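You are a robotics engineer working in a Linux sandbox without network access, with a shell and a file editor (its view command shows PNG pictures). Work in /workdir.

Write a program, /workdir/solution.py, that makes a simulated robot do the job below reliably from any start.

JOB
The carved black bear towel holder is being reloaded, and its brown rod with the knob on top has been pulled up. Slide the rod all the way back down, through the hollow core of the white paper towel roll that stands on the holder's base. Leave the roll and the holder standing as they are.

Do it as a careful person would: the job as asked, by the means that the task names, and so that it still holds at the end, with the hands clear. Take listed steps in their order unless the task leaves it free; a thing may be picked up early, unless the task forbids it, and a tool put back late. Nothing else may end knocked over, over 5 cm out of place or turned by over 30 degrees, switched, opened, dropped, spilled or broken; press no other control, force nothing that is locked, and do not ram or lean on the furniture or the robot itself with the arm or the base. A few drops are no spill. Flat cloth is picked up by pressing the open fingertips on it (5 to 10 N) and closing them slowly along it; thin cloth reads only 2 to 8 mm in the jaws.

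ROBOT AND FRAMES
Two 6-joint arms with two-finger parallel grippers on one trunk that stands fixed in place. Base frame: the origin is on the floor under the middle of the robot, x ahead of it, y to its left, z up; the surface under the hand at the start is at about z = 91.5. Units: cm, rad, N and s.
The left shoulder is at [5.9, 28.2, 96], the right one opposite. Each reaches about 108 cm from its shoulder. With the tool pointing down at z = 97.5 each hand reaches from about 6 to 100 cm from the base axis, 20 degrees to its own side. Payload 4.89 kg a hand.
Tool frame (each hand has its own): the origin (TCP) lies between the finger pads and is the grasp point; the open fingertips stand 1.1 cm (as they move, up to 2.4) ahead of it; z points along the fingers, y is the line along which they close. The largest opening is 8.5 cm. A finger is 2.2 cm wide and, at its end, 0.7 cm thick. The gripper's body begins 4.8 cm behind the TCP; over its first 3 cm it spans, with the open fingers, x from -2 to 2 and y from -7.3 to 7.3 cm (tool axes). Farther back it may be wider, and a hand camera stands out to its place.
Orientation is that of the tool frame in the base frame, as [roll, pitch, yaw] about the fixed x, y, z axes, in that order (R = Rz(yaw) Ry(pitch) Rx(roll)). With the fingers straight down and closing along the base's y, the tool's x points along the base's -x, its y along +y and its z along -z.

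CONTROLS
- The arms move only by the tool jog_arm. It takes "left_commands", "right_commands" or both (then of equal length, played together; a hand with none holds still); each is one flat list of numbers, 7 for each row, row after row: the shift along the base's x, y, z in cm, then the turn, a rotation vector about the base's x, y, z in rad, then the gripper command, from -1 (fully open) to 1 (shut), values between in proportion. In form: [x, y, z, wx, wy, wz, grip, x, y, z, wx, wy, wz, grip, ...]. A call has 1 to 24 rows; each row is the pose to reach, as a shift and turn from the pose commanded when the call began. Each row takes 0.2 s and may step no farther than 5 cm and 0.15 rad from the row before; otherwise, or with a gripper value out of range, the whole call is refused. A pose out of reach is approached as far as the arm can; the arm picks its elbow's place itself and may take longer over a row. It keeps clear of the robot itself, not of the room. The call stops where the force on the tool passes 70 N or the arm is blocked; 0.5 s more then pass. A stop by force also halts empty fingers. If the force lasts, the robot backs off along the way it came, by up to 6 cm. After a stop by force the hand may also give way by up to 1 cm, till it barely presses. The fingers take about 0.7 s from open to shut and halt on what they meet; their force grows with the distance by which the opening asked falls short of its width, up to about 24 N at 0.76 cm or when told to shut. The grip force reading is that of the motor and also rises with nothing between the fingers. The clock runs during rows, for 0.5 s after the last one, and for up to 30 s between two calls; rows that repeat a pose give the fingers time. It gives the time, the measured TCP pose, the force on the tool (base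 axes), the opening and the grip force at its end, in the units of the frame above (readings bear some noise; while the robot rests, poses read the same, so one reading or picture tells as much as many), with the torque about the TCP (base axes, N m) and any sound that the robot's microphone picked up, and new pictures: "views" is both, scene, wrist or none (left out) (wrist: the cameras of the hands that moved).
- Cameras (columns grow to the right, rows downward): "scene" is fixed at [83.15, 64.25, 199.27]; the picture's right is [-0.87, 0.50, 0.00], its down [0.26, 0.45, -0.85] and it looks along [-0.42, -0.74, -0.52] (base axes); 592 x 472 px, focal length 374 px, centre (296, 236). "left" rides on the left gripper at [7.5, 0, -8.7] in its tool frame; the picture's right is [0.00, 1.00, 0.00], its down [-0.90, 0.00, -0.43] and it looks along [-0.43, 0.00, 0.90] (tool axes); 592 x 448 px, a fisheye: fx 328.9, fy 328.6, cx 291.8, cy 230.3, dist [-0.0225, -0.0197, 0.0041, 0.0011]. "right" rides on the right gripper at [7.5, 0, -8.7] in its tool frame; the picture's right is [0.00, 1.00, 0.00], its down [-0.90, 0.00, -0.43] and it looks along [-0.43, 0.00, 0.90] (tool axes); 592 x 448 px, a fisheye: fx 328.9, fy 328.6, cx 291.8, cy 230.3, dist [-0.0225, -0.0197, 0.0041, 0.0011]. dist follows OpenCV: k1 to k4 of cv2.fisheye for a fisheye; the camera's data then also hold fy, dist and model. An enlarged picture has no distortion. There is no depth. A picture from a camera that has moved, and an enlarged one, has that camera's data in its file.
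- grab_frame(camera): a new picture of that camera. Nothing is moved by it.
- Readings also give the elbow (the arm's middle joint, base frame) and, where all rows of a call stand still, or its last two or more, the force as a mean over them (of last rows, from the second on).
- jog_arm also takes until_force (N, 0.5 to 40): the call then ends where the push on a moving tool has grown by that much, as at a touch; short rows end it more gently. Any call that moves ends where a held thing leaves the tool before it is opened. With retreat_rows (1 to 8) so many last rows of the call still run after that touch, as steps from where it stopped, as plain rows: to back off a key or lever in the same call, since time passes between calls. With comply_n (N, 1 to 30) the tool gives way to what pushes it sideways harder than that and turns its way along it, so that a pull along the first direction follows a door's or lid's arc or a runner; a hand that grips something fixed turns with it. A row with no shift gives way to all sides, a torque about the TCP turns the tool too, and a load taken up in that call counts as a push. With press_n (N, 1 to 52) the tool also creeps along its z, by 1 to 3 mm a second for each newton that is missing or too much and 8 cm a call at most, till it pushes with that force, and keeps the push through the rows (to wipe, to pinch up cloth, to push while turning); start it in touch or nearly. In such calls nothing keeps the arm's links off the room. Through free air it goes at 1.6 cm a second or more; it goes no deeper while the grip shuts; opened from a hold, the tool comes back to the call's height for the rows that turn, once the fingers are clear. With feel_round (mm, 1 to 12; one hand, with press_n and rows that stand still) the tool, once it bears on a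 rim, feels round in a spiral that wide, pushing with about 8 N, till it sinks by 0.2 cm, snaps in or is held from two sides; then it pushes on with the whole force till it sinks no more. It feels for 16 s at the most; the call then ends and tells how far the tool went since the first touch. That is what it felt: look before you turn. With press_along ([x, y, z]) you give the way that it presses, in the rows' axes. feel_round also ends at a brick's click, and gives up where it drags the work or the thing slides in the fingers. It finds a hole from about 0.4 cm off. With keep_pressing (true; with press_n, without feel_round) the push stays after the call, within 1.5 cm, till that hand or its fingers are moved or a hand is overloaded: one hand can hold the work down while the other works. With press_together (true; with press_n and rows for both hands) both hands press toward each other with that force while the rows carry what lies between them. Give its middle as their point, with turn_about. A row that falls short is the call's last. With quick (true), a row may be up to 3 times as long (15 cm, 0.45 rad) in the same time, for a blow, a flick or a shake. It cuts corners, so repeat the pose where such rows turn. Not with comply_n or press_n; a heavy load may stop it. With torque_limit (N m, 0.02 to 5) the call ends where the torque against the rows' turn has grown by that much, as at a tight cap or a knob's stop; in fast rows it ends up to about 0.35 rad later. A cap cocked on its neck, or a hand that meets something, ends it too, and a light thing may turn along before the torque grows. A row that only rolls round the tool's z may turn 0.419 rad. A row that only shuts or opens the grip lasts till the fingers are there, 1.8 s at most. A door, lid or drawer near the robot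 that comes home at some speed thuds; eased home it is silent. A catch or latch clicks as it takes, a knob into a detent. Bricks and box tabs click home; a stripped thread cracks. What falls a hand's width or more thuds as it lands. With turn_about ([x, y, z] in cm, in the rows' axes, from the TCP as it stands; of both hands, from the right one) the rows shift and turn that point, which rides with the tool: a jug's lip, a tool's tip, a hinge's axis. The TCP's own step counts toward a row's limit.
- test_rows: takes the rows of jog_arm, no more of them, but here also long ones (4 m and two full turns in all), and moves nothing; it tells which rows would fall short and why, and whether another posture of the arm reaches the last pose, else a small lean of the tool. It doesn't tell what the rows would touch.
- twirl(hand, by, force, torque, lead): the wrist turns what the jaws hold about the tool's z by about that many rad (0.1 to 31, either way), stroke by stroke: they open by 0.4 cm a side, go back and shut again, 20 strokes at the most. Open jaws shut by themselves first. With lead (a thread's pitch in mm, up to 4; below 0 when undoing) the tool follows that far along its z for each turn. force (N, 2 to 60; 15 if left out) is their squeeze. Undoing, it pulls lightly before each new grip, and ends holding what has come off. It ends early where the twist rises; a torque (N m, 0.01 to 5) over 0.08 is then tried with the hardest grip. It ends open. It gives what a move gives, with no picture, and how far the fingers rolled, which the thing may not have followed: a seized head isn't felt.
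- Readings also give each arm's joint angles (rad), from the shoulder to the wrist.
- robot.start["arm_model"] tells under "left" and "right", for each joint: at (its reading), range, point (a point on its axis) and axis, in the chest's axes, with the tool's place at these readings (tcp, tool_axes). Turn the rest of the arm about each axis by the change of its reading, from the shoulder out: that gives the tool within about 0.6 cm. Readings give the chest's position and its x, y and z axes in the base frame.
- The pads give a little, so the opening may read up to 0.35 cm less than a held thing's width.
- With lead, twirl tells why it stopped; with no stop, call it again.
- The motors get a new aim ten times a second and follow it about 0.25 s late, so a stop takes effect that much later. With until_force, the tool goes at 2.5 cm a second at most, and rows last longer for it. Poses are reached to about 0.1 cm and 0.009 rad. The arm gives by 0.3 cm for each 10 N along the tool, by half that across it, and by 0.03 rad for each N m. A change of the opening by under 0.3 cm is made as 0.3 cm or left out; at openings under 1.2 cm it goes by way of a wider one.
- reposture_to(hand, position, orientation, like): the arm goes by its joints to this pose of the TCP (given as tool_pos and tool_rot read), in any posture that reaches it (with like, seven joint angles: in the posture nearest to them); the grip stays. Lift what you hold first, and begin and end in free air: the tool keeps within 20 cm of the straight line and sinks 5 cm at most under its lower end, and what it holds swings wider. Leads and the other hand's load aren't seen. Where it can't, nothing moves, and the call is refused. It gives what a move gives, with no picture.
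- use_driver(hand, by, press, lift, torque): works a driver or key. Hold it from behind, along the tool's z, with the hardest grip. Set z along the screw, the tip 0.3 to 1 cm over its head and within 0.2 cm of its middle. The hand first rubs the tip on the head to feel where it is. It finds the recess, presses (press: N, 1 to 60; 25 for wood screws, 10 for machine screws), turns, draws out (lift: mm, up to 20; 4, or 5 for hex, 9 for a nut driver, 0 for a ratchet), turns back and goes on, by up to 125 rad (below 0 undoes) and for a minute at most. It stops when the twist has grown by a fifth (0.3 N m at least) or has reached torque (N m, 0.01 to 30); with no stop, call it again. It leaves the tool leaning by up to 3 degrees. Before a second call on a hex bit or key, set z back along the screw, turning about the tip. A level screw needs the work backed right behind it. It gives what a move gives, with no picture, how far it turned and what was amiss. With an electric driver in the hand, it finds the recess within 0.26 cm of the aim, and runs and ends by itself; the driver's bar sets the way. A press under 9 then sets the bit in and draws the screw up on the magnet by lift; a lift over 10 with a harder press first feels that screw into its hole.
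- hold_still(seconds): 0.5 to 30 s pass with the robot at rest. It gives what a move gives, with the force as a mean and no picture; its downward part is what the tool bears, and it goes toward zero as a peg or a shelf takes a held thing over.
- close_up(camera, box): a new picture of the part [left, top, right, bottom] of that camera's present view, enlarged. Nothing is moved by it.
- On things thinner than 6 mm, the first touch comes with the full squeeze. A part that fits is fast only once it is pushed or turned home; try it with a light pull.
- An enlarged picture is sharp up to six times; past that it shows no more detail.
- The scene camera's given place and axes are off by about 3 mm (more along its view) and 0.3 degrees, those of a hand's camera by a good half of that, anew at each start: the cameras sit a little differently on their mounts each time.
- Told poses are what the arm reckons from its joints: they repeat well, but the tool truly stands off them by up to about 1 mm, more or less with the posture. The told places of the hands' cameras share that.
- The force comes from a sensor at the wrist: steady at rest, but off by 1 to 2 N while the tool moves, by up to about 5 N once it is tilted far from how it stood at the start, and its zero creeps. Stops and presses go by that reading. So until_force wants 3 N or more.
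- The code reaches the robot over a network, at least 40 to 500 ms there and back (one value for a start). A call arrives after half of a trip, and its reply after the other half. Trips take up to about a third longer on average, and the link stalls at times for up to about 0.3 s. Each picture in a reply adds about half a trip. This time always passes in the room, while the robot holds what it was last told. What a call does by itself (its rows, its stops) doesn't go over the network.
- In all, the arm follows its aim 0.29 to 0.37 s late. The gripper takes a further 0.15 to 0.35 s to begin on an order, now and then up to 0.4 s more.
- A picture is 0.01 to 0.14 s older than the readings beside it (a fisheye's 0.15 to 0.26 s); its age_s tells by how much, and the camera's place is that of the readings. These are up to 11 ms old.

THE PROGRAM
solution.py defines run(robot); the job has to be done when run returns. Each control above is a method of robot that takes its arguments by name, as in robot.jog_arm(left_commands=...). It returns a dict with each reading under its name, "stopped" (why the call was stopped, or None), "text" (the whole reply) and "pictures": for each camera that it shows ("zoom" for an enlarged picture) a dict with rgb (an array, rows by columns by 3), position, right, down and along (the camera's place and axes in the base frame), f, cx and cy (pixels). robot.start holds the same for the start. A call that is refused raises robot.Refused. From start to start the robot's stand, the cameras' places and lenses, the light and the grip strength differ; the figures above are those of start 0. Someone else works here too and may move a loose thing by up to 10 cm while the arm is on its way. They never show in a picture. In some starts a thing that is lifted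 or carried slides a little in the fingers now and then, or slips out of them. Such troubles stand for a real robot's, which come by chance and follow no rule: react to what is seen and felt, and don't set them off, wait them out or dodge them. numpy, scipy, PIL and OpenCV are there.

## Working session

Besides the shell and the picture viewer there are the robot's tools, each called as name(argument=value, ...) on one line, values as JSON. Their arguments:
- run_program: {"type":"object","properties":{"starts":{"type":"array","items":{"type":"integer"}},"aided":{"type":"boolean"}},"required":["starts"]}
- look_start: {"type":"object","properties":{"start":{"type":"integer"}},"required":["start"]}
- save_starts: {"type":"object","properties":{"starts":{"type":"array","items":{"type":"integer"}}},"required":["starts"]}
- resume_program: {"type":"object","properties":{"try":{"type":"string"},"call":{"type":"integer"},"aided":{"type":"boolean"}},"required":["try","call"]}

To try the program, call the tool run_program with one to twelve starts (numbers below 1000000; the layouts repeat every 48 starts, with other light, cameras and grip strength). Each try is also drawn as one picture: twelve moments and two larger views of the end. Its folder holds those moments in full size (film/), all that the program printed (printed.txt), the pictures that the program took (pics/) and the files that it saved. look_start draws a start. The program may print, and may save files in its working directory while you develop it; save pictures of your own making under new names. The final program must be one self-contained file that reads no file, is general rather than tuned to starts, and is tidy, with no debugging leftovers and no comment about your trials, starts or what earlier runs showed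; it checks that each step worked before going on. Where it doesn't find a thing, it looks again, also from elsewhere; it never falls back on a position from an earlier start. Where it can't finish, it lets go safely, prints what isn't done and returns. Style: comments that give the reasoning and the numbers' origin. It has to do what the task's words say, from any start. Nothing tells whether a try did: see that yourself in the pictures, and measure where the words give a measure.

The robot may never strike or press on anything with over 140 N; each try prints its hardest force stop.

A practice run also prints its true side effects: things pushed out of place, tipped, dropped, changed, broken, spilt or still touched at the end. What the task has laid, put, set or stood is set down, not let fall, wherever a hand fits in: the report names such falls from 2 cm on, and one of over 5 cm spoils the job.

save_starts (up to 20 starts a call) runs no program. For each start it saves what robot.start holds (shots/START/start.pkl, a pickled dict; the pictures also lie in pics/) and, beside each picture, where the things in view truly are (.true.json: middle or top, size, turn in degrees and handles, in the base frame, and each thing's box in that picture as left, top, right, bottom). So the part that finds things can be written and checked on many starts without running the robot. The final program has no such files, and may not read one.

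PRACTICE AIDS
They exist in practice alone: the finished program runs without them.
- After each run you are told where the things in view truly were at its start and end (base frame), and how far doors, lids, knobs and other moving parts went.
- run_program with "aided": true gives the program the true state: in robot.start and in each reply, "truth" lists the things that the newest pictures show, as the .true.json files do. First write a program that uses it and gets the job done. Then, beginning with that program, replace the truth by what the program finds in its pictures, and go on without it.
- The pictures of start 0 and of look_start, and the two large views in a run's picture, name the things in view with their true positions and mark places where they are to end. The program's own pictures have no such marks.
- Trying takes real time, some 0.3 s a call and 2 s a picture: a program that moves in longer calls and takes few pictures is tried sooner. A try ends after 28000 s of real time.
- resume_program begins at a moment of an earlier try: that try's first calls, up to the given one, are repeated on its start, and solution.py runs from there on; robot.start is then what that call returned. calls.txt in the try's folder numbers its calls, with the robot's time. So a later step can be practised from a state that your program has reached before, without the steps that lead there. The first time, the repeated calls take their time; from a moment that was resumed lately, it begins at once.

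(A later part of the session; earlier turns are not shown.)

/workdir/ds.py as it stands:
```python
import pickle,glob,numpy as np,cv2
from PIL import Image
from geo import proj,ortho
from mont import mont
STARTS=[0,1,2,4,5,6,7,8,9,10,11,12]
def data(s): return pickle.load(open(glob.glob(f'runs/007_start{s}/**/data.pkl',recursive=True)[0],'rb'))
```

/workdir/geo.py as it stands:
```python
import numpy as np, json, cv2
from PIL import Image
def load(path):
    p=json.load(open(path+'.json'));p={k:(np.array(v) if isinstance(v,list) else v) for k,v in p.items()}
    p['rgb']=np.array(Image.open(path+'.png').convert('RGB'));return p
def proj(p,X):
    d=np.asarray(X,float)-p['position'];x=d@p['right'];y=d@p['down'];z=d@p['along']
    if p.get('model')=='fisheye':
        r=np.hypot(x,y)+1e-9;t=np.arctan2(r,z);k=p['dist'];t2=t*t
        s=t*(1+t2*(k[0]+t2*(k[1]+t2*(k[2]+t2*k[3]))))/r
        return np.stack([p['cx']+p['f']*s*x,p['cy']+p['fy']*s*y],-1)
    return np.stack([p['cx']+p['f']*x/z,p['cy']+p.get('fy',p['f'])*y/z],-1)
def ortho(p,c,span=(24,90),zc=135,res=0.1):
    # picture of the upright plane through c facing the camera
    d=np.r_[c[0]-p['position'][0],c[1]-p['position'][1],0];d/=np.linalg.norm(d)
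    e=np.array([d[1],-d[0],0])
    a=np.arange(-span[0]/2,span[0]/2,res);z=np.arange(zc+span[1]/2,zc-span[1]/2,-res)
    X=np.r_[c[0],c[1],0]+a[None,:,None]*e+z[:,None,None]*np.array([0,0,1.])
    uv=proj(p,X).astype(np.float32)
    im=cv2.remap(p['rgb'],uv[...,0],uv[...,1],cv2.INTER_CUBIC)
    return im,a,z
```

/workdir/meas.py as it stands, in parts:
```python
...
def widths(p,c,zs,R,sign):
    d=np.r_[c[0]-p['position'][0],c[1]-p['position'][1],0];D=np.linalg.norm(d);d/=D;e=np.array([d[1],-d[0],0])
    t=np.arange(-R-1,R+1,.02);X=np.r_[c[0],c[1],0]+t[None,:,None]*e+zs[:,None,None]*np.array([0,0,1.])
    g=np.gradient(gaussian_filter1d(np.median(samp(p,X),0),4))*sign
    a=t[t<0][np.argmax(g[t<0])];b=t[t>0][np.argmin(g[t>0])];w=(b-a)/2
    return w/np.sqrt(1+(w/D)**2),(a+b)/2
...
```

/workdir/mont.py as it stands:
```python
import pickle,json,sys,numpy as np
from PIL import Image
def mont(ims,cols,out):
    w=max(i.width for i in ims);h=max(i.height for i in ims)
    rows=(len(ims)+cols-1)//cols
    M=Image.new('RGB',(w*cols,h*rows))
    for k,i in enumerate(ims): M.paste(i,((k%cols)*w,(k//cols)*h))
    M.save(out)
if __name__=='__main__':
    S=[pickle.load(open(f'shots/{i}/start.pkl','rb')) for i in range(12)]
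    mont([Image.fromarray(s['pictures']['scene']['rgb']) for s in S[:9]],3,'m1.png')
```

```bash
cd /workdir; python3 -c "
from ds import *
rows=[]
for tag,cam,zc,h,w in [('high0','left',160,24,7),('pregrasp','left',161,20,7)]:
    r=[]
    for s in STARTS:
        P,T=data(s)[tag]
        im=ortho(P[cam],T['towel holder rod']['centre'],span=(w,h),zc=zc,res=w/142.5)[0]
        im=(255*(im/255.)**.7).astype(np.uint8)
        for k in (-.85,.85): im[:12,int(71.25+k*142.5/w)]=[0,255,0]; im[-12:,int(71.25+k*142.5/w)]=[0,255,0]
        r.append(im)
    rows.append(np.hstack(r))
Image.fromarray(np.vstack(rows)).save('m1.png')
"
```

```text
(no output)
```

View /workdir/m1.png

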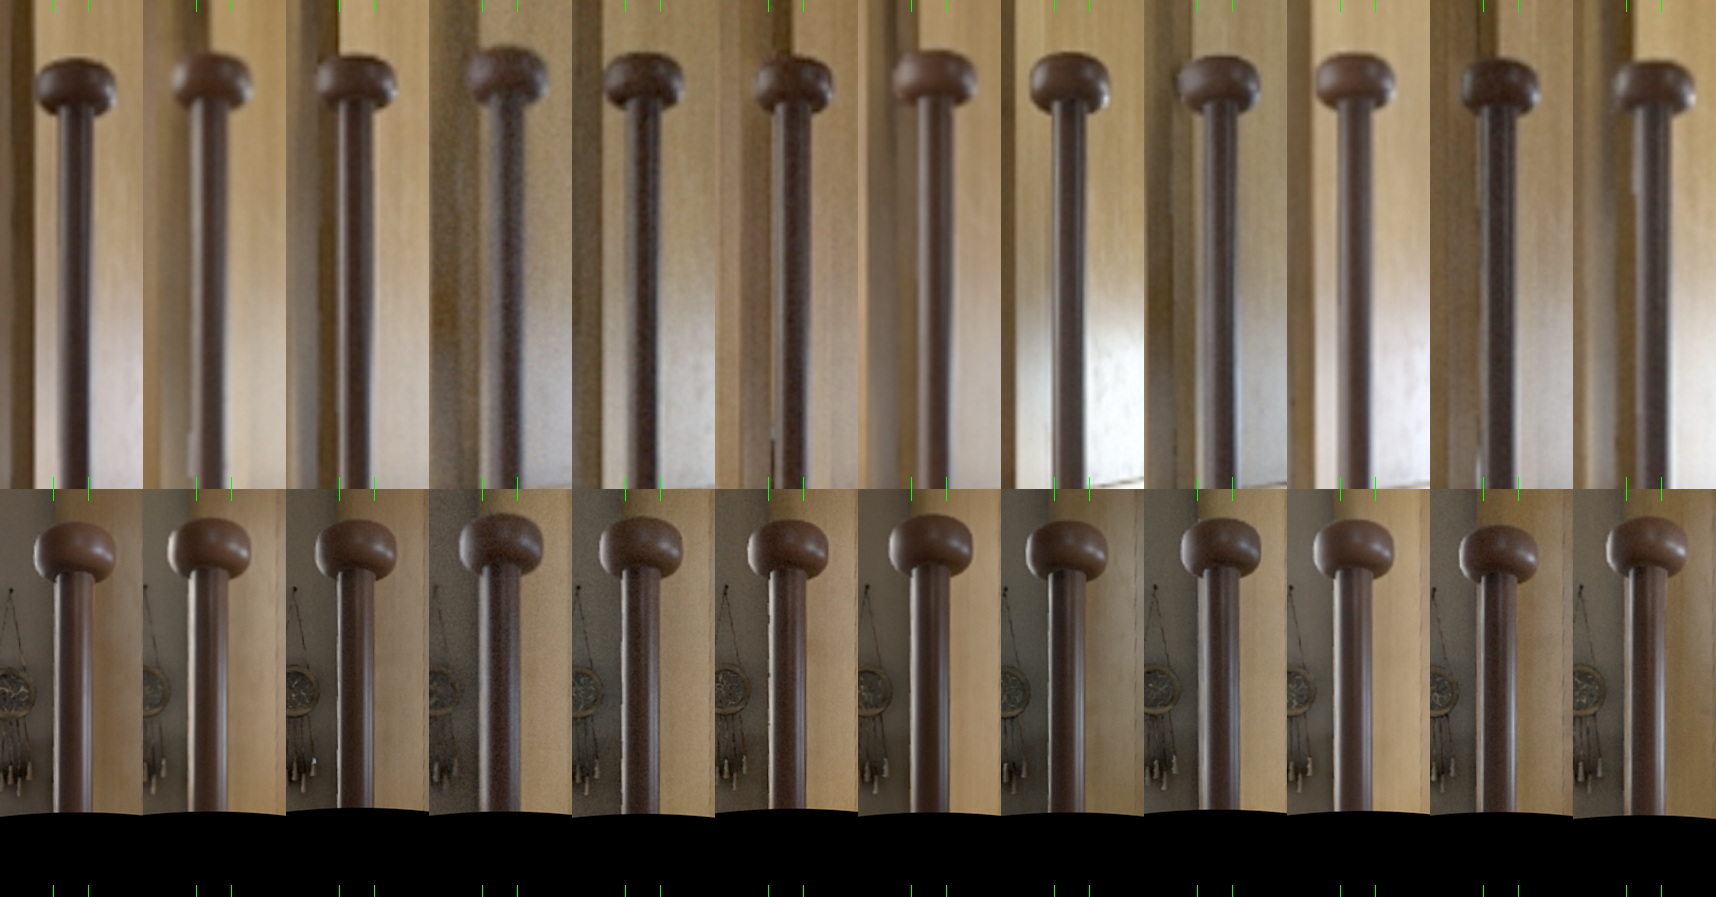

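```bash
cd /workdir; cat > solution.py <<'E'
"""Slide the towel holder's rod down through the core of the paper towel roll.

The rod runs in the bear's paws and can only go straight down, so the core has
to stand under it. Both hand cameras look at the holder from its two sides. If
the core is off the rod's line, one hand eases the upright roll along the base,
no farther than needed. Then the left hand takes the knob and lowers the rod to
its stop. A new look follows every step and decides on the next one.

Lengths are in cm and forces in N; places are in the base frame.
"""
from dataclasses import dataclass

import cv2
import numpy as np
from scipy.ndimage import gaussian_filter, gaussian_filter1d, map_coordinates
from scipy.spatial.transform import Rotation

# Sizes of the things, measured on them in the hand cameras' pictures.
ROLL_RADIUS = 4.9
CORE_RADIUS = 2.0
ROD_RADIUS = 0.9
KNOB_RADIUS = 2.0
KNOB_ROUNDING = 1.1     # the knob is a disc with an edge rounded by this radius
ROD_LENGTH = 44.3       # from the knob's middle to the rod's lower end
PAWS_ABOVE_ROLL = 11.0  # the paws hide the rod up to this far over the roll

# The rod has this much play in the core. The roll is to stay as it stands, so
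# it is pushed only till the rod is about half of the play off the core's middle;
# it is left alone where 2 mm of the play remain for the error of a look.
PLAY = CORE_RADIUS - ROD_RADIUS
LEAVE_OFF = 0.5
LINED_UP = PLAY - 0.2

# Where the roll is searched: the counter between the hands, and for its top
# the heights that a kitchen roll on a flat base can have.
COUNTER_Z = 91.5
SEARCH_X = np.arange(28.0, 85.0, 0.4)
SEARCH_Y = np.arange(-28.0, 28.0, 0.4)
SEARCH_TOP = COUNTER_Z + np.arange(20.0, 40.0, 0.5)

# Look-out places (x, y for the left hand, mirrored for the right, and a lift).
# The first lies back from the start pose and lets the two lines of sight cross
# at about 60 degrees; the others serve for looking again from elsewhere.
LOOKOUTS = [(42.0, 29.0, 0.0), (42.0, 24.0, 4.0), (45.0, 33.0, -3.0), (40.0, 31.0, 3.0)]
# Tool height and dip for the two pictures from there. The camera looks 25
# degrees above the tool's axis: the upper picture takes in the raised knob, the
# lower one the roll from its foot to its core.
UPPER_LOOK = (154.0, np.radians(25))
LOWER_LOOK = (143.0, np.radians(42))

# The roll is wider than the jaws, so half open fingertips cradle and push it.
FULL_OPENING = 8.5
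CRADLE_OPENING = 6.0
PUSH_DIP = np.radians(50)  # keeps the wrist off the roll, the camera off the counter
PUSH_HEIGHT = 3.8          # under the roll's radius, so it slides and doesn't tip
TIP_LEAD = 1.5             # the tips' touching corners lie this far ahead of the TCP
CRADLE_REACH = TIP_LEAD + np.sqrt(ROLL_RADIUS ** 2 - (CRADLE_OPENING / 2) ** 2)

# The knob is taken level, from the front left, as the bear's snout stands to
# the right behind the rod. It lies a little ahead of the TCP, still well on the
# pads, so that the fingertips don't stand out behind it.
KNOB_YAW = np.radians(-25)
KNOB_AHEAD = 0.5
KNOB_STANDOFF = 10.0

# Roll and rod slide with about 2 N, and the force reading is off by up to 2 N
# in motion: a push that grows by more than this has met something.
TOUCH_FORCE = 7.0

UP = np.array([0.0, 0.0, 1.0])
SIDE = {"left": 1.0, "right": -1.0}
OTHER = {"left": "right", "right": "left"}


class Trouble(Exception):
    """The job can't go on."""


@dataclass
class Roll:
    xy: np.ndarray
    foot: float
    top: float


def at(xy, z):
    return np.array([xy[0], xy[1], z])


def unit(v):
    return v / np.linalg.norm(v, axis=-1, keepdims=True)


def circle(count):
    """Level unit vectors, evenly all round."""
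    angle = np.linspace(0, 2 * np.pi, count, endpoint=False)
    return np.stack([np.cos(angle), np.sin(angle), 0 * angle], axis=1)


# ---------------------------------------------------------------- seeing

class View:
    """A picture of a hand camera, read at points of the base frame."""

    def __init__(self, picture):
        self.camera = picture
        self.eye = np.asarray(picture["position"], float)
        rgb = cv2.GaussianBlur(picture["rgb"].astype(np.float32), (0, 0), 0.7)
        self.grey = rgb.mean(axis=2)
        # Differences of logarithms don't depend on exposure or colour cast;
        # the offset keeps the grain in dark parts from counting.
        self.colour = np.log(rgb + 15.0)
        self.light = self.colour[..., 1]             # green: brown wood is dark in it
        self.whiteness = np.log(rgb.min(axis=2) + 15.0)

    def read(self, layer, points):
        """The layer's values where the points show; NaN outside the picture."""
        cam = self.camera
        ray = points - self.eye
        x, y, z = (ray @ np.asarray(cam[axis]) for axis in ("right", "down", "along"))
        radius = np.hypot(x, y) + 1e-9
        angle = np.arctan2(radius, z)
        scale = angle * np.polyval([*cam["dist"][::-1], 1.0], angle ** 2) / radius
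        pixels = [cam["cy"] + cam["fy"] * scale * y, cam["cx"] + cam["f"] * scale * x]
        return map_coordinates(layer, pixels, order=1, cval=np.nan)

    def across(self, xy):
        """The level direction square to the line of sight to xy."""
        dx, dy = unit(np.asarray(xy)[:2] - self.eye[:2])
        return np.array([dy, -dx, 0.0])


def crossing(sightings):
    """The place where the lines of sight meet, from (view, point on the line)."""
    normals = np.array([view.across(point)[:2] for view, point in sightings])
    levels = [normal @ point[:2] for normal, (_, point) in zip(normals, sightings)]
    return np.linalg.lstsq(normals, np.array(levels), rcond=None)[0]


def contrast(view, layer, bright, dark, most):
    """By how much the bright points outshine the dark ones, between 0 and most."""
    step = np.nan_to_num(view.read(layer, bright) - view.read(layer, dark))
    return np.clip(step, 0.0, most)


def search_core(views):
    """The place that is most like a dark hole in a white ring in all views."""
    cell = SEARCH_X[1] - SEARCH_X[0]
    mid_wall = round((ROLL_RADIUS + CORE_RADIUS) / 2 / cell)
    ring = cv2.circle(np.zeros((2 * mid_wall + 1,) * 2, np.uint8), (mid_wall,) * 2, mid_wall, 1)
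    plane = np.stack(np.meshgrid(SEARCH_X, SEARCH_Y, [0.0], indexing="ij"), axis=-1)[:, :, 0]
    best_score, best_place = -np.inf, None
    for top in SEARCH_TOP:
        scores = []
        for view in views:
            white = view.read(view.whiteness, plane + top * UP)
            hole = cv2.blur(np.nan_to_num(white, nan=10.0), (5, 5))
            scores.append(cv2.erode(np.nan_to_num(white), ring) - hole)
        score = np.min(scores, axis=0)
        index = np.unravel_index(score.argmax(), score.shape)
        if score[index] > best_score:
            best_score, best_place = score[index], plane[index] + top * UP
    return best_score, best_place


def sight_roll(view, xy, low, high, reach=1.5):
    """A point midway between the roll's two sides, or None if it isn't near xy."""
    step = 0.04
    across = view.across(xy)
    distance = np.linalg.norm(xy - view.eye[:2])
    half = round(ROLL_RADIUS / np.sqrt(1 - (ROLL_RADIUS / distance) ** 2) / step)
    slack = round(0.4 / step)   # a side may show this far off: blur, unsure distance
    count = half + slack + round(reach / step)
    offsets = np.arange(-count, count + 1) * step
    rows = at(xy, 0) + np.linspace(low, high, 30)[:, None, None] * UP + offsets[:, None] * across
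    grey = view.read(view.grey, rows)
    grey = grey[np.isfinite(grey).all(axis=1)]
    if len(grey) < 10:
        return None
    # The median over the height drops what stands behind the roll here and there.
    profile = np.median(grey, axis=0)
    slope = gaussian_filter1d(profile, 3, order=1)
    middles = np.arange(half + slack, len(offsets) - half - slack)
    middle = middles[np.argmax(np.minimum(slope[middles - half], -slope[middles + half]))]
    near = np.arange(-slack, slack + 1)
    left = middle - half + near[np.argmax(slope[middle - half + near])]
    right = middle + half + near[np.argmin(slope[middle + half + near])]
    # Paper is far brighter than the counter and the bear on both of its sides.
    padded = np.pad(profile, slack, mode="edge")
    ratios = (padded[left + 2 * slack] / (padded[left] + 1), padded[right] / (padded[right + 2 * slack] + 1))
    if min(ratios) < 1.25:
        return None
    return at(xy, 0) + (offsets[left] + offsets[right]) / 2 * across


def rim_height(view, xy, heights, directions, radius, white_side):
    """The height at which a level rim shows best, and its mean contrast there.

    white_side is +1 if the paper lies outside of the rim and -1 if inside.
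    """
    middles = at(xy, 0) + heights[:, None, None] * UP
    bright, dark = (middles + (radius + 0.35 * side) * directions for side in (white_side, -white_side))
    score = gaussian_filter1d(contrast(view, view.whiteness, bright, dark, 1.5).mean(axis=1), 1.5)
    return heights[score.argmax()], score.max()


def find_roll(views):
    """The upright roll from one view of each side, or None."""
    score, core = search_core(views)
    if score < 0.1:
        return None
    xy = core[:2]
    for _ in range(2):
        points = [sight_roll(view, xy, core[2] - 22, core[2] - 3) for view in views]
        if any(point is None for point in points):
            return None
        xy = crossing(list(zip(views, points)))
    tops, feet = [], []
    for view in views:
        ring = circle(36)
        front = ring[ring[:, :2] @ unit(view.eye[:2] - xy) > 0.6]
        tops.append(rim_height(view, xy, core[2] + np.arange(-2, 2, 0.1), ring, CORE_RADIUS, 1))
        feet.append(rim_height(view, xy, COUNTER_Z + np.arange(-2, 8, 0.1), front, ROLL_RADIUS, -1))
    (top, _), (foot, _) = np.mean(tops, axis=0), np.mean(feet, axis=0)
    # Both views must show both rims, and at the same height within their error.
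    if any(min(a[1], b[1]) < 0.1 or abs(a[0] - b[0]) > 1.5 for a, b in (tops, feet)):
        return None
    return Roll(xy, foot, top)


def knob_outline(view, middle):
    """Points of the outline of the knob and the rod's neck, from the knob's
    middle, and the outward directions there."""
    across = view.across(middle)
    upward = np.cross(across, unit(middle - view.eye))
    angle = np.radians(np.linspace(-60, 240, 30))[:, None]   # the rod hides the rest
    normals = np.cos(angle) * across + np.sin(angle) * upward
    points = KNOB_ROUNDING * normals + (KNOB_RADIUS - KNOB_ROUNDING) * unit(normals * [1, 1, 0])
    sides = np.repeat([across, -across], 5, axis=0)
    neck = ROD_RADIUS * sides - np.tile(np.linspace(2.2, 4.0, 5), 2)[:, None] * UP
    return np.vstack([points, neck]), np.vstack([normals, sides])


def sight_knob(view, guess, reach=1.2):
    """Where the knob's middle shows, near the guess, or None.

    Any change of colour along its outline counts, since glints make the rim of
    the polished wood now lighter and now darker than what lies behind it.
    """
    points, normals = knob_outline(view, guess)
    shifts = np.arange(-reach, reach + 0.01, 0.06)
    middles = guess + shifts[:, None, None] * view.across(guess) + shifts[:, None] * UP
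    outline = middles[:, :, None] + points
    steps = [view.read(layer, outline + 0.15 * normals) - view.read(layer, outline - 0.15 * normals)
             for layer in np.moveaxis(view.colour, 2, 0)]
    # The root lets many fair edges outweigh a few strong ones.
    score = gaussian_filter(np.sqrt(np.linalg.norm(np.nan_to_num(steps), axis=0)).mean(axis=2), 1.0)
    index = np.unravel_index(score.argmax(), score.shape)
    on_border = min(index) == 0 or max(index) == len(shifts) - 1
    if on_border or score[index] < 1.25 * np.median(score):
        return None
    return middles[index]


def search_shaft(pairs, roll, reach):
    """The place within reach of the roll's axis where both sides see a dark upright bar."""
    offsets = np.arange(-reach, reach + 0.01, 0.25)
    places = at(roll.xy, 0) + np.stack(np.meshgrid(offsets, offsets, [0.0]), axis=-1).reshape(-1, 1, 3)
    heights = roll.top + np.arange(PAWS_ABOVE_ROLL, ROD_LENGTH, 1.5)
    axis = places + heights[:, None] * UP
    bars = []
    for view in (view for pair in pairs for view in pair):
        across = view.across(roll.xy)
        inside = np.mean([view.read(view.light, axis + s * across) for s in (-0.4, 0.4)], axis=0)
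        beside = np.min([view.read(view.light, axis + s * across) for s in (-1.3, 1.3)], axis=0)
        bars.append(np.clip(np.nan_to_num(beside - inside), 0.0, 0.8))
    # A height counts as far as both sides see the bar, each in its better picture.
    score = np.reshape(bars, (len(pairs), 2, *bars[0].shape)).max(axis=0).min(axis=0).sum(axis=1)
    return places[score.argmax(), 0, :2]


def search_knob(pair, xy, roll):
    """The height over xy where both views show a dark knob, and how well."""
    middles = at(xy, 0) + (roll.top + np.arange(PAWS_ABOVE_ROLL, ROD_LENGTH + 8, 0.2))[:, None] * UP
    scores = []
    for view in pair:
        points, normals = map(np.array, zip(*(knob_outline(view, middle) for middle in middles)))
        outline = middles[:, None] + points
        dark = contrast(view, view.light, outline + 0.5 * normals, outline - 0.5 * normals, 0.4)
        scores.append(dark.mean(axis=1) / 0.4)
    score = gaussian_filter1d(np.min(scores, axis=0), 1.0)
    return score.max(), middles[score.argmax()]


def find_knob(pairs, roll):
    """The knob's middle, from pairs of views (one of each side), or None."""
    # A raised rod stands somewhere over the base; a lowered one shows only a
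    # short piece, but then it is in the core.
    places = [search_shaft(pairs, roll, reach) for reach in (14.0, CORE_RADIUS)]
    score, guess, pair = max(((*search_knob(pair, xy, roll), pair) for xy in places for pair in pairs),
                             key=lambda found: found[0])
    if score < 0.55:
        return None
    for _ in range(2):
        points = [sight_knob(view, guess) for view in pair]
        if any(point is None for point in points):
            return None
        guess = at(crossing(list(zip(pair, points))), np.mean(points, axis=0)[2])
    return guess
E
cat > evalp.py <<'E'
from ds import *
import solution as S,time
np.set_printoptions(precision=2,suppress=True,linewidth=190)
for s in STARTS:
    D=data(s);t=time.time()
    V=lambda tag:[S.View(D[tag][0][c]) for c in ('left','right')]
    for tags in (['high0','low0'],['high0','low1'],['low2']):
        pairs=[V(x) for x in tags];T=D[tags[-1]][1]
        sc,core=S.search_core(pairs[-1])
        roll=S.find_roll(pairs[-1]);tr=np.array(T['paper towel roll']['centre']);k=np.array(T['towel holder rod']['handles'][0])
        if roll is None: print(s,tags[-1],'NO ROLL',sc,core);continue
        knob=S.find_knob(pairs,roll)
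        ks=[round(float(S.search_knob(p,S.search_shaft(pairs,roll,r),roll)[0]),2) for r in (14,2) for p in pairs]
        print(s,tags[-1],'core %.2f'%sc,'roll',roll.xy-tr[:2],'%.1f %.1f'%(roll.foot,roll.top),'knob',None if knob is None else (knob-k),'rel',None if knob is None else (knob[:2]-roll.xy)-(k-tr)[:2],ks)
print(time.time()-t)
E
python3 evalp.py
```

```text
0 low0 NO ROLL 0.8604822 [ 51.2  -4.  121. ]
0 low1 core 0.77 roll [-0.13 -0.4 ] 93.1 120.9 knob [ 0.01 -0.3  -0.17] rel [0.15 0.1 ] [0.86, 0.36, 0.86, 0.36]
0 low2 NO ROLL 0.18904471 [ 56.    6.4 126.5]
1 low0 NO ROLL 0.7071266 [ 54.8   4.4 123. ]
1 low1 core 0.56 roll [0.01 0.22] 93.1 121.1 knob [ 0.02  0.44 -0.04] rel [0.01 0.22] [0.79, 0.43, 0.79, 0.43]
1 low2 NO ROLL 0.1757884 [ 52.4  26.8 131. ]
2 low0 core 0.76 roll [0.12 0.13] 93.3 121.1 knob None rel None [0.55, 0.54, 0.49, 0.29]
2 low1 core 0.73 roll [0.02 0.15] 93.5 121.2 knob [-0.04  0.31 -0.18] rel [-0.06  0.16] [0.54, 0.56, 0.69, 0.49]
2 low2 NO ROLL 0.19170809 [ 60.   27.2 130. ]
4 low0 NO ROLL 0.6980839 [ 51.6   1.2 121. ]
4 low1 core 0.71 roll [-0.23 -0.32] 93.5 121.2 knob [-0.18 -0.16  0.08] rel [0.05 0.17] [0.77, 0.4, 0.77, 0.4]
4 low2 NO ROLL 0.25685334 [ 51.2   1.6 124.5]
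5 low0 core 0.71 roll [ 0.01 -0.  ] 92.7 120.8 knob [-0.03  0.18 -0.1 ] rel [-0.04  0.19] [0.88, 0.37, 0.34, 0.28]
5 low1 core 0.66 roll [-0.04 -0.06] 92.7 120.9 knob [-0.05  0.19 -0.11] rel [-0.01  0.25] [0.84, 0.37, 0.84, 0.37]
5 low2 NO ROLL 0.23833084 [ 56.    6.4 126.5]
6 low0 NO ROLL 0.7841172 [ 54.8   4.4 123. ]
6 low1 core 0.69 roll [-0.09 -0.01] 93.5 121.0 knob [-0.18 -0.2  -0.39] rel [-0.1  -0.19] [0.76, 0.47, 0.76, 0.47]
6 low2 NO ROLL 0.15936947 [ 66.4  -0.  121.5]
7 low0 core 0.70 roll [-0.09 -0.25] 93.1 121.0 knob [ -8.39 -11.52 -31.73] rel [ -8.29 -11.28] [0.6, 0.5, 0.37, 0.27]
7 low1 core 0.68 roll [-0.12 -0.32] 93.2 121.1 knob [-0.07 -0.33 -0.12] rel [ 0.05 -0.  ] [0.54, 0.55, 0.68, 0.44]
7 low2 NO ROLL 0.13314724 [ 84.   25.6 113. ]
8 low0 NO ROLL 0.8434558 [ 46.8   1.2 121. ]
8 low1 NO ROLL 0.8547578 [ 50.8   2.8 121. ]
8 low2 NO ROLL 0.17558289 [ 49.2  26.4 131. ]
9 low0 core 0.68 roll [ 0.28 -0.87] 93.6 121.2 knob [ 0.04 -0.43 -0.13] rel [-0.24  0.44] [0.78, 0.34, 0.42, 0.34]
9 low1 core 0.76 roll [ 0.17 -0.61] 93.7 121.2 knob [ 0.05 -0.44 -0.13] rel [-0.12  0.16] [0.78, 0.33, 0.78, 0.33]
9 low2 NO ROLL 0.20068097 [ 78.   27.6 114.5]
10 low0 core 0.78 roll [0.04 0.25] 93.3 121.2 knob [ 0.11  0.38 -0.06] rel [0.07 0.13] [0.83, 0.35, 0.32, 0.25]
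10 low1 core 0.64 roll [-0.04  0.22] 93.4 121.2 knob [ 0.12  0.31 -0.05] rel [0.16 0.09] [0.82, 0.36, 0.82, 0.36]
10 low2 NO ROLL 0.2590487 [ 75.6  26.8 113. ]
11 low0 core 0.70 roll [0.06 0.14] 93.2 121.0 knob [ 0.14  0.27 -0.27] rel [0.08 0.13] [0.9, 0.33, 0.35, 0.29]
11 low1 core 0.60 roll [0.01 0.1 ] 93.3 121.0 knob [ 0.14  0.26 -0.27] rel [0.14 0.16] [0.88, 0.39, 0.88, 0.39]
11 low2 NO ROLL 0.11659789 [ 75.2 -26.8 117. ]
12 low0 NO ROLL 0.7554412 [ 56.4  -4.  121. ]
12 low1 NO ROLL 0.66912127 [ 60.8  -2.4 121. ]
12 low2 NO ROLL 0.38118935 [ 59.2  27.6 130.5]
0.8326601982116699
```

```bash
cd /workdir; python3 - <<'E'
s=open('solution.py').read()
a=s.index('def search_core(views)');b=s.index('def sight_roll(')
s=s[:a]+'''def search_roll(pair):
    """The place that is most like a white upright bar of the roll's width in both views."""
    places = grid(SEARCH_X, SEARCH_Y, [0.0]).reshape(-1, 1, 3)
    axis = places + (COUNTER_Z + np.arange(6.0, 25.0, 3.0))[:, None] * UP
    scores = []
    for view in pair:
        across = view.across(places)
        white = {share: view.read(view.whiteness, axis + share * ROLL_RADIUS * across)
                 for share in (-1.2, -0.8, -0.3, 0.3, 0.8, 1.2)}
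        inside = np.min([white[share] for share in (-0.8, -0.3, 0.3, 0.8)], axis=0)
        step = np.nan_to_num(inside - np.maximum(white[-1.2], white[1.2]))
        scores.append(np.clip(step, 0.0, 0.7).mean(axis=1))
    return places[np.prod(scores, axis=0).argmax(), 0, :2]


'''+s[b:]
a=s.index('def sight_roll(');b=s.index('def knob_outline(')
s=s[:a]+'''def sight_roll(view, xy, low, high, reach=1.5):
    """A point midway between the roll's sides, seen from height low to high,
    or None if the roll isn't within reach of xy."""
    step = 0.04
    across = view.across(xy)
    distance = np.linalg.norm(xy - view.eye[:2])
    half = round(ROLL_RADIUS / np.sqrt(1 - (ROLL_RADIUS / distance) ** 2) / step)
    slack = round(0.4 / step)   # a side may show this far off: blur, unsure distance
    count = half + round(reach / step) + 2 * slack
    offsets = np.arange(-count, count + 1) * step
    rows = at(xy, 0) + np.linspace(low, high, 30)[:, None, None] * UP + offsets[:, None] * across
    grey = view.read(view.grey, rows)
    grey = grey[np.isfinite(grey).all(axis=1)]
    if len(grey) < 10:
        return None
    # The median over the height drops what stands behind the roll here and there.
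    profile = np.median(grey, axis=0)
    slope = gaussian_filter1d(profile, 3, order=1)
    middles = np.arange(half + 2 * slack, len(offsets) - half - 2 * slack)
    middle = middles[np.argmax(np.minimum(slope[middles - half], -slope[middles + half]))]
    near = np.arange(-slack, slack + 1)
    left = middle - half + near[np.argmax(slope[middle - half + near])]
    right = middle + half + near[np.argmin(slope[middle + half + near])]
    # Paper is far brighter than the counter and the bear beside it.
    if min(profile[left + slack] / (profile[left - slack] + 1),
           profile[right - slack] / (profile[right + slack] + 1)) < 1.25:
        return None
    return at(xy, 0) + (offsets[left] + offsets[right]) / 2 * across


def rim_contrast(view, xy, heights, directions, radius, paper_side):
    """How well a level rim round xy shows at each height; paper_side is +1 if
    the paper lies outside of that rim and -1 if it lies inside."""
    middles = at(xy, 0) + heights[:, None, None] * UP
    bright, dark = (middles + (radius + 0.4 * side) * directions for side in (paper_side, -paper_side))
    return gaussian_filter1d(contrast(view, view.whiteness, bright, dark, 1.0).mean(axis=1), 1.5)


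def find_roll(pair):
    """The upright roll from one view of each side, or None."""
    xy = search_roll(pair)
    for _ in range(2):
        points = [sight_roll(view, xy, COUNTER_Z + 5, COUNTER_Z + 25) for view in pair]
        if any(point is None for point in points):
            return None
        xy = crossing(pair, points)
    ring = circle(36)
    tops, feet = [], []
    for view in pair:
        front = ring[ring[:, :2] @ unit(view.eye[:2] - xy) > 0.5]
        core = rim_contrast(view, xy, SEARCH_TOP, ring, CORE_RADIUS, 1)
        foot = rim_contrast(view, xy, SEARCH_FOOT, front, ROLL_RADIUS, -1)
        if min(core.max(), foot.max()) < 0.1:
            return None
        tops.append(core)
        feet.append(SEARCH_FOOT[foot.argmax()])
    # The top is where both views see the mouth of the core.
    top = np.sqrt(np.prod(tops, axis=0))
    if top.max() < 0.1 or np.ptp(feet) > 2.0:
        return None
    return Roll(xy, np.mean(feet), SEARCH_TOP[top.argmax()])


'''+s[b:]
a=s.index('def search_shaft(')
s=s[:a]+'''def knob_likeness(view, roll, places):
    """How much each place looks like a brown knob on its neck, darker than what
    is round it: 0 to 1. It is worked out on the upright plane through the roll's
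    axis, which each place's line of sight passes through."""
    cell = 0.3
    across = view.across(roll.xy)
    corner = at(roll.xy, roll.top + 5) - 22 * across
    plane = corner + cell * (np.arange(147)[:, None, None] * across + np.arange(184)[:, None] * UP)
    points, normals = knob_outline(view, at(roll.xy, view.eye[2]))
    outline = plane[:, :, None] + points[::2]
    dark = contrast(view, view.light, outline + 0.5 * normals[::2], outline - 0.5 * normals[::2], 0.4) / 0.4
    # The paper tells the camera's colour cast; the wood is a fifth redder and more.
    paper = np.nanmedian(view.read(view.redness, at(roll.xy, roll.top) + 3.5 * circle(12)))
    redness = view.read(view.redness, plane[:, :, None] + 0.5 * points[:30:3]).mean(axis=2)
    brown = np.clip(np.nan_to_num(redness - paper) / 0.2, 0.0, 1.0)
    # The two cameras differ by a cell or so on where a thing is.
    likeness = maximum_filter(dark.mean(axis=2) * brown, 3)
    ahead = np.cross(UP, across)
    rays = places - view.eye
    hits = view.eye + rays * ((corner - view.eye) @ ahead / (rays @ ahead))[:, None] - corner
    return map_coordinates(likeness, [hits @ across / cell, hits[:, 2] / cell], order=1)


def find_knob(pairs, roll):
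    """The knob's middle, from pairs of views (one of each side), or None."""
    # Roll and rod both stand over the base, which is 19 cm wide.
    around = np.arange(-13.0, 13.0, 0.4)
    heights = np.arange(PAWS_ABOVE_ROLL, ROD_LENGTH + 8, 0.4)
    places = at(roll.xy, roll.top) + grid(around, around, heights).reshape(-1, 3)
    scores = np.array([np.minimum(*(knob_likeness(view, roll, places) for view in pair)) for pair in pairs])
    which, index = np.unravel_index(scores.argmax(), scores.shape)
    if scores[which, index] < 0.55:
        return None
    pair, knob = pairs[which], places[index]
    for _ in range(2):
        points = [sight_knob(view, knob) for view in pair]
        if any(point is None for point in points):
            return None
        knob = at(crossing(pair, points), np.mean(points, axis=0)[2])
    return knob
'''
s=s.replace('''def crossing(sightings):
    """The place where the lines of sight meet, from (view, point on the line)."""
    normals = np.array([view.across(point)[:2] for view, point in sightings])
    levels = [normal @ point[:2] for normal, (_, point) in zip(normals, sightings)]
    return np.linalg.lstsq(normals, np.array(levels), rcond=None)[0]
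''','''def crossing(pair, points):
    """Where two views' lines of sight through their points cross, seen from above."""
    normals = [view.across(point)[:2] for view, point in zip(pair, points)]
    return np.linalg.solve(normals, [normal @ point[:2] for normal, point in zip(normals, points)])
''')
s=s.replace('''    def across(self, xy):
        """The level direction square to the line of sight to xy."""
        dx, dy = unit(np.asarray(xy)[:2] - self.eye[:2])
        return np.array([dy, -dx, 0.0])
''','''    def across(self, place):
        """The level direction square to the line of sight to a place."""
        dx, dy = np.moveaxis(unit(place[..., :2] - self.eye[:2]), -1, 0)
        return np.stack([dy, -dx, 0 * dx], axis=-1)
''')
s=s.replace('''        self.whiteness =''','''        self.redness = self.colour[..., 0] - self.colour[..., 1]
        self.whiteness =''')
s=s.replace('''def circle(count)''','''def grid(xs, ys, zs):
    return np.stack(np.meshgrid(xs, ys, zs, indexing="ij"), axis=-1)


def circle(count)''')
s=s.replace("gaussian_filter1d, map_coordinates","gaussian_filter1d, map_coordinates, maximum_filter")
s=s.replace('''SEARCH_X = np.arange(28.0, 85.0, 0.4)
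SEARCH_Y = np.arange(-28.0, 28.0, 0.4)
SEARCH_TOP = COUNTER_Z + np.arange(20.0, 40.0, 0.5)''','''SEARCH_X = np.arange(30.0, 82.0, 0.5)
SEARCH_Y = np.arange(-22.0, 22.0, 0.5)
SEARCH_FOOT = COUNTER_Z + np.arange(-2.0, 8.0, 0.1)
SEARCH_TOP = COUNTER_Z + np.arange(24.0, 36.0, 0.1)''')
open('solution.py','w').write(s)
E
cat > evalp.py <<'E'
from ds import *
import solution as S,time
np.set_printoptions(precision=2,suppress=True,linewidth=190)
for s in STARTS:
    D=data(s);t=time.time()
    V=lambda tag:[S.View(D[tag][0][c]) for c in ('left','right')]
    for tags in (['high0','low0'],['high0','low1'],['low2']):
        pairs=[V(x) for x in tags];T=D[tags[-1]][1]
        roll=S.find_roll(pairs[-1]);tr=np.array(T['paper towel roll']['centre']);k=np.array(T['towel holder rod']['handles'][0])
        if roll is None: print(s,tags[-1],'NO ROLL',S.search_roll(pairs[-1])-tr[:2]);continue
        knob=S.find_knob(pairs,roll)
        ar=np.arange(-13,13,.4);pl=S.at(roll.xy,roll.top)+S.grid(ar,ar,np.arange(11,52,.4)).reshape(-1,3)
        sc=np.max([np.minimum(*(S.knob_likeness(v,roll,pl) for v in p)) for p in pairs],0);far=np.linalg.norm(pl-k,axis=1)>2.5
        print(s,tags[-1],'roll',roll.xy-tr[:2],'%.1f %.1f'%(roll.foot,roll.top),'knob',None if knob is None else (knob-k),'rel',None if knob is None else (knob[:2]-roll.xy)-(k-tr)[:2],'%.2f %.2f'%(sc[~far].max(),sc[far].max()))
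print(time.time()-t)
E
python3 evalp.py
```

```text
0 low0 roll [-0.08 -0.54] 93.2 120.7 knob [-0.03 -0.29 -0.19] rel [0.05 0.24] 0.83 0.69
0 low1 roll [-0.13 -0.4 ] 93.1 120.8 knob None rel None 0.84 0.74
0 low2 roll [-0.13 -0.45] 93.1 121.0 knob [-0.13 -0.43 -0.29] rel [0.   0.03] 0.97 0.50
1 low0 roll [0.06 0.24] 93.1 121.0 knob [ 0.02  0.43 -0.02] rel [-0.03  0.19] 0.87 0.56
1 low1 roll [0.01 0.22] 93.1 121.0 knob [ 0.02  0.43 -0.02] rel [0.01 0.21] 0.85 0.61
1 low2 roll [-0.02  0.22] 93.2 121.1 knob [ 0.04  0.37 -0.18] rel [0.05 0.15] 0.93 0.55
2 low0 roll [0.13 0.1 ] 93.3 121.1 knob [-0.    0.34 -0.17] rel [-0.13  0.24] 0.84 0.58
2 low1 roll [0.01 0.15] 93.5 121.2 knob [-0.01  0.3  -0.19] rel [-0.02  0.15] 0.84 0.64
2 low2 roll [-0.02  0.06] 93.5 121.2 knob [-0.    0.27 -0.27] rel [0.02 0.2 ] 0.95 0.56
4 low0 roll [-0.12 -0.57] 93.5 121.2 knob [-0.22 -0.17  0.07] rel [-0.1   0.41] 0.77 0.70
4 low1 roll [-0.22 -0.31] 93.6 121.2 knob [-0.21 -0.2   0.06] rel [0.01 0.11] 0.72 0.68
4 low2 roll [-0.14 -0.36] 93.5 121.3 knob [-0.17 -0.25 -0.08] rel [-0.03  0.11] 0.95 0.58
5 low0 roll [ 0.01 -0.04] 92.8 120.8 knob [-0.01  0.21 -0.12] rel [-0.02  0.25] 0.85 0.62
5 low1 roll [-0.02 -0.06] 92.8 120.9 knob [-0.05  0.2  -0.09] rel [-0.03  0.26] 0.87 0.63
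5 low2 roll [-0.09 -0.21] 92.7 120.9 knob [-0.04 -0.09 -0.36] rel [0.04 0.12] 0.97 0.55
6 low0 roll [-0.02  0.01] 93.5 120.9 knob [-0.19 -0.18 -0.39] rel [-0.17 -0.19] 0.89 0.65
6 low1 roll [-0.09  0.01] 93.5 121.0 knob [-0.18 -0.21 -0.39] rel [-0.09 -0.22] 0.85 0.65
6 low2 roll [-0.04 -0.07] 93.5 121.0 knob [-0.03 -0.01 -0.46] rel [0.01 0.06] 0.95 0.55
7 low0 roll [-0.09 -0.26] 93.1 121.0 knob [-0.09 -0.35 -0.08] rel [-0.  -0.1] 0.73 0.61
7 low1 roll [-0.11 -0.32] 93.2 121.0 knob [-0.07 -0.36 -0.11] rel [ 0.04 -0.03] 0.76 0.68
7 low2 roll [-0.14 -0.43] 93.2 121.1 knob [-0.09 -0.29 -0.28] rel [0.05 0.15] 0.95 0.53
8 low0 NO ROLL [0.3 0.5]
8 low1 roll [ 0.25 -0.19] 93.2 120.9 knob [ 0.09  0.42 -0.06] rel [-0.16  0.61] 0.77 0.65
8 low2 roll [ 0.27 -0.18] 93.2 121.1 knob [ 0.25  0.02 -0.23] rel [-0.03  0.21] 0.97 0.62
9 low0 roll [ 0.28 -0.82] 93.6 121.1 knob [ 0.05 -0.42 -0.1 ] rel [-0.23  0.4 ] 0.85 0.65
9 low1 roll [ 0.15 -0.63] 93.8 121.2 knob [ 0.05 -0.4  -0.1 ] rel [-0.1   0.23] 0.76 0.68
9 low2 roll [ 0.2  -0.87] 93.7 121.2 knob [ 0.15 -0.58 -0.28] rel [-0.05  0.29] 0.95 0.59
10 low0 roll [0.05 0.25] 93.4 121.1 knob [ 0.09  0.37 -0.05] rel [0.04 0.12] 0.82 0.64
10 low1 roll [-0.06  0.18] 93.5 121.1 knob [ 0.12  0.34 -0.05] rel [0.17 0.15] 0.82 0.73
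10 low2 roll [-0.06  0.08] 93.5 121.2 knob [ 0.05  0.34 -0.22] rel [0.11 0.26] 0.95 0.56
11 low0 roll [0.06 0.11] 93.2 120.9 knob [ 0.1  0.3 -0.3] rel [0.04 0.19] 0.91 0.56
11 low1 roll [0.   0.13] 93.3 120.9 knob [ 0.12  0.23 -0.29] rel [0.11 0.09] 0.91 0.60
11 low2 roll [0.02 0.01] 93.3 121.0 knob [ 0.07  0.07 -0.37] rel [0.05 0.05] 0.92 0.54
12 low0 roll [-0.27 -0.51] 93.6 120.9 knob [-0.17 -0.39 -0.12] rel [0.1  0.12] 0.77 0.59
12 low1 roll [-0.3  -0.49] 93.6 127.4 knob None rel None 0.54 0.51
12 low2 roll [-0.29 -0.51] 93.6 121.5 knob [-0.13 -0.32 -0.24] rel [0.16 0.19] 0.95 0.59
3.4743731021881104
```

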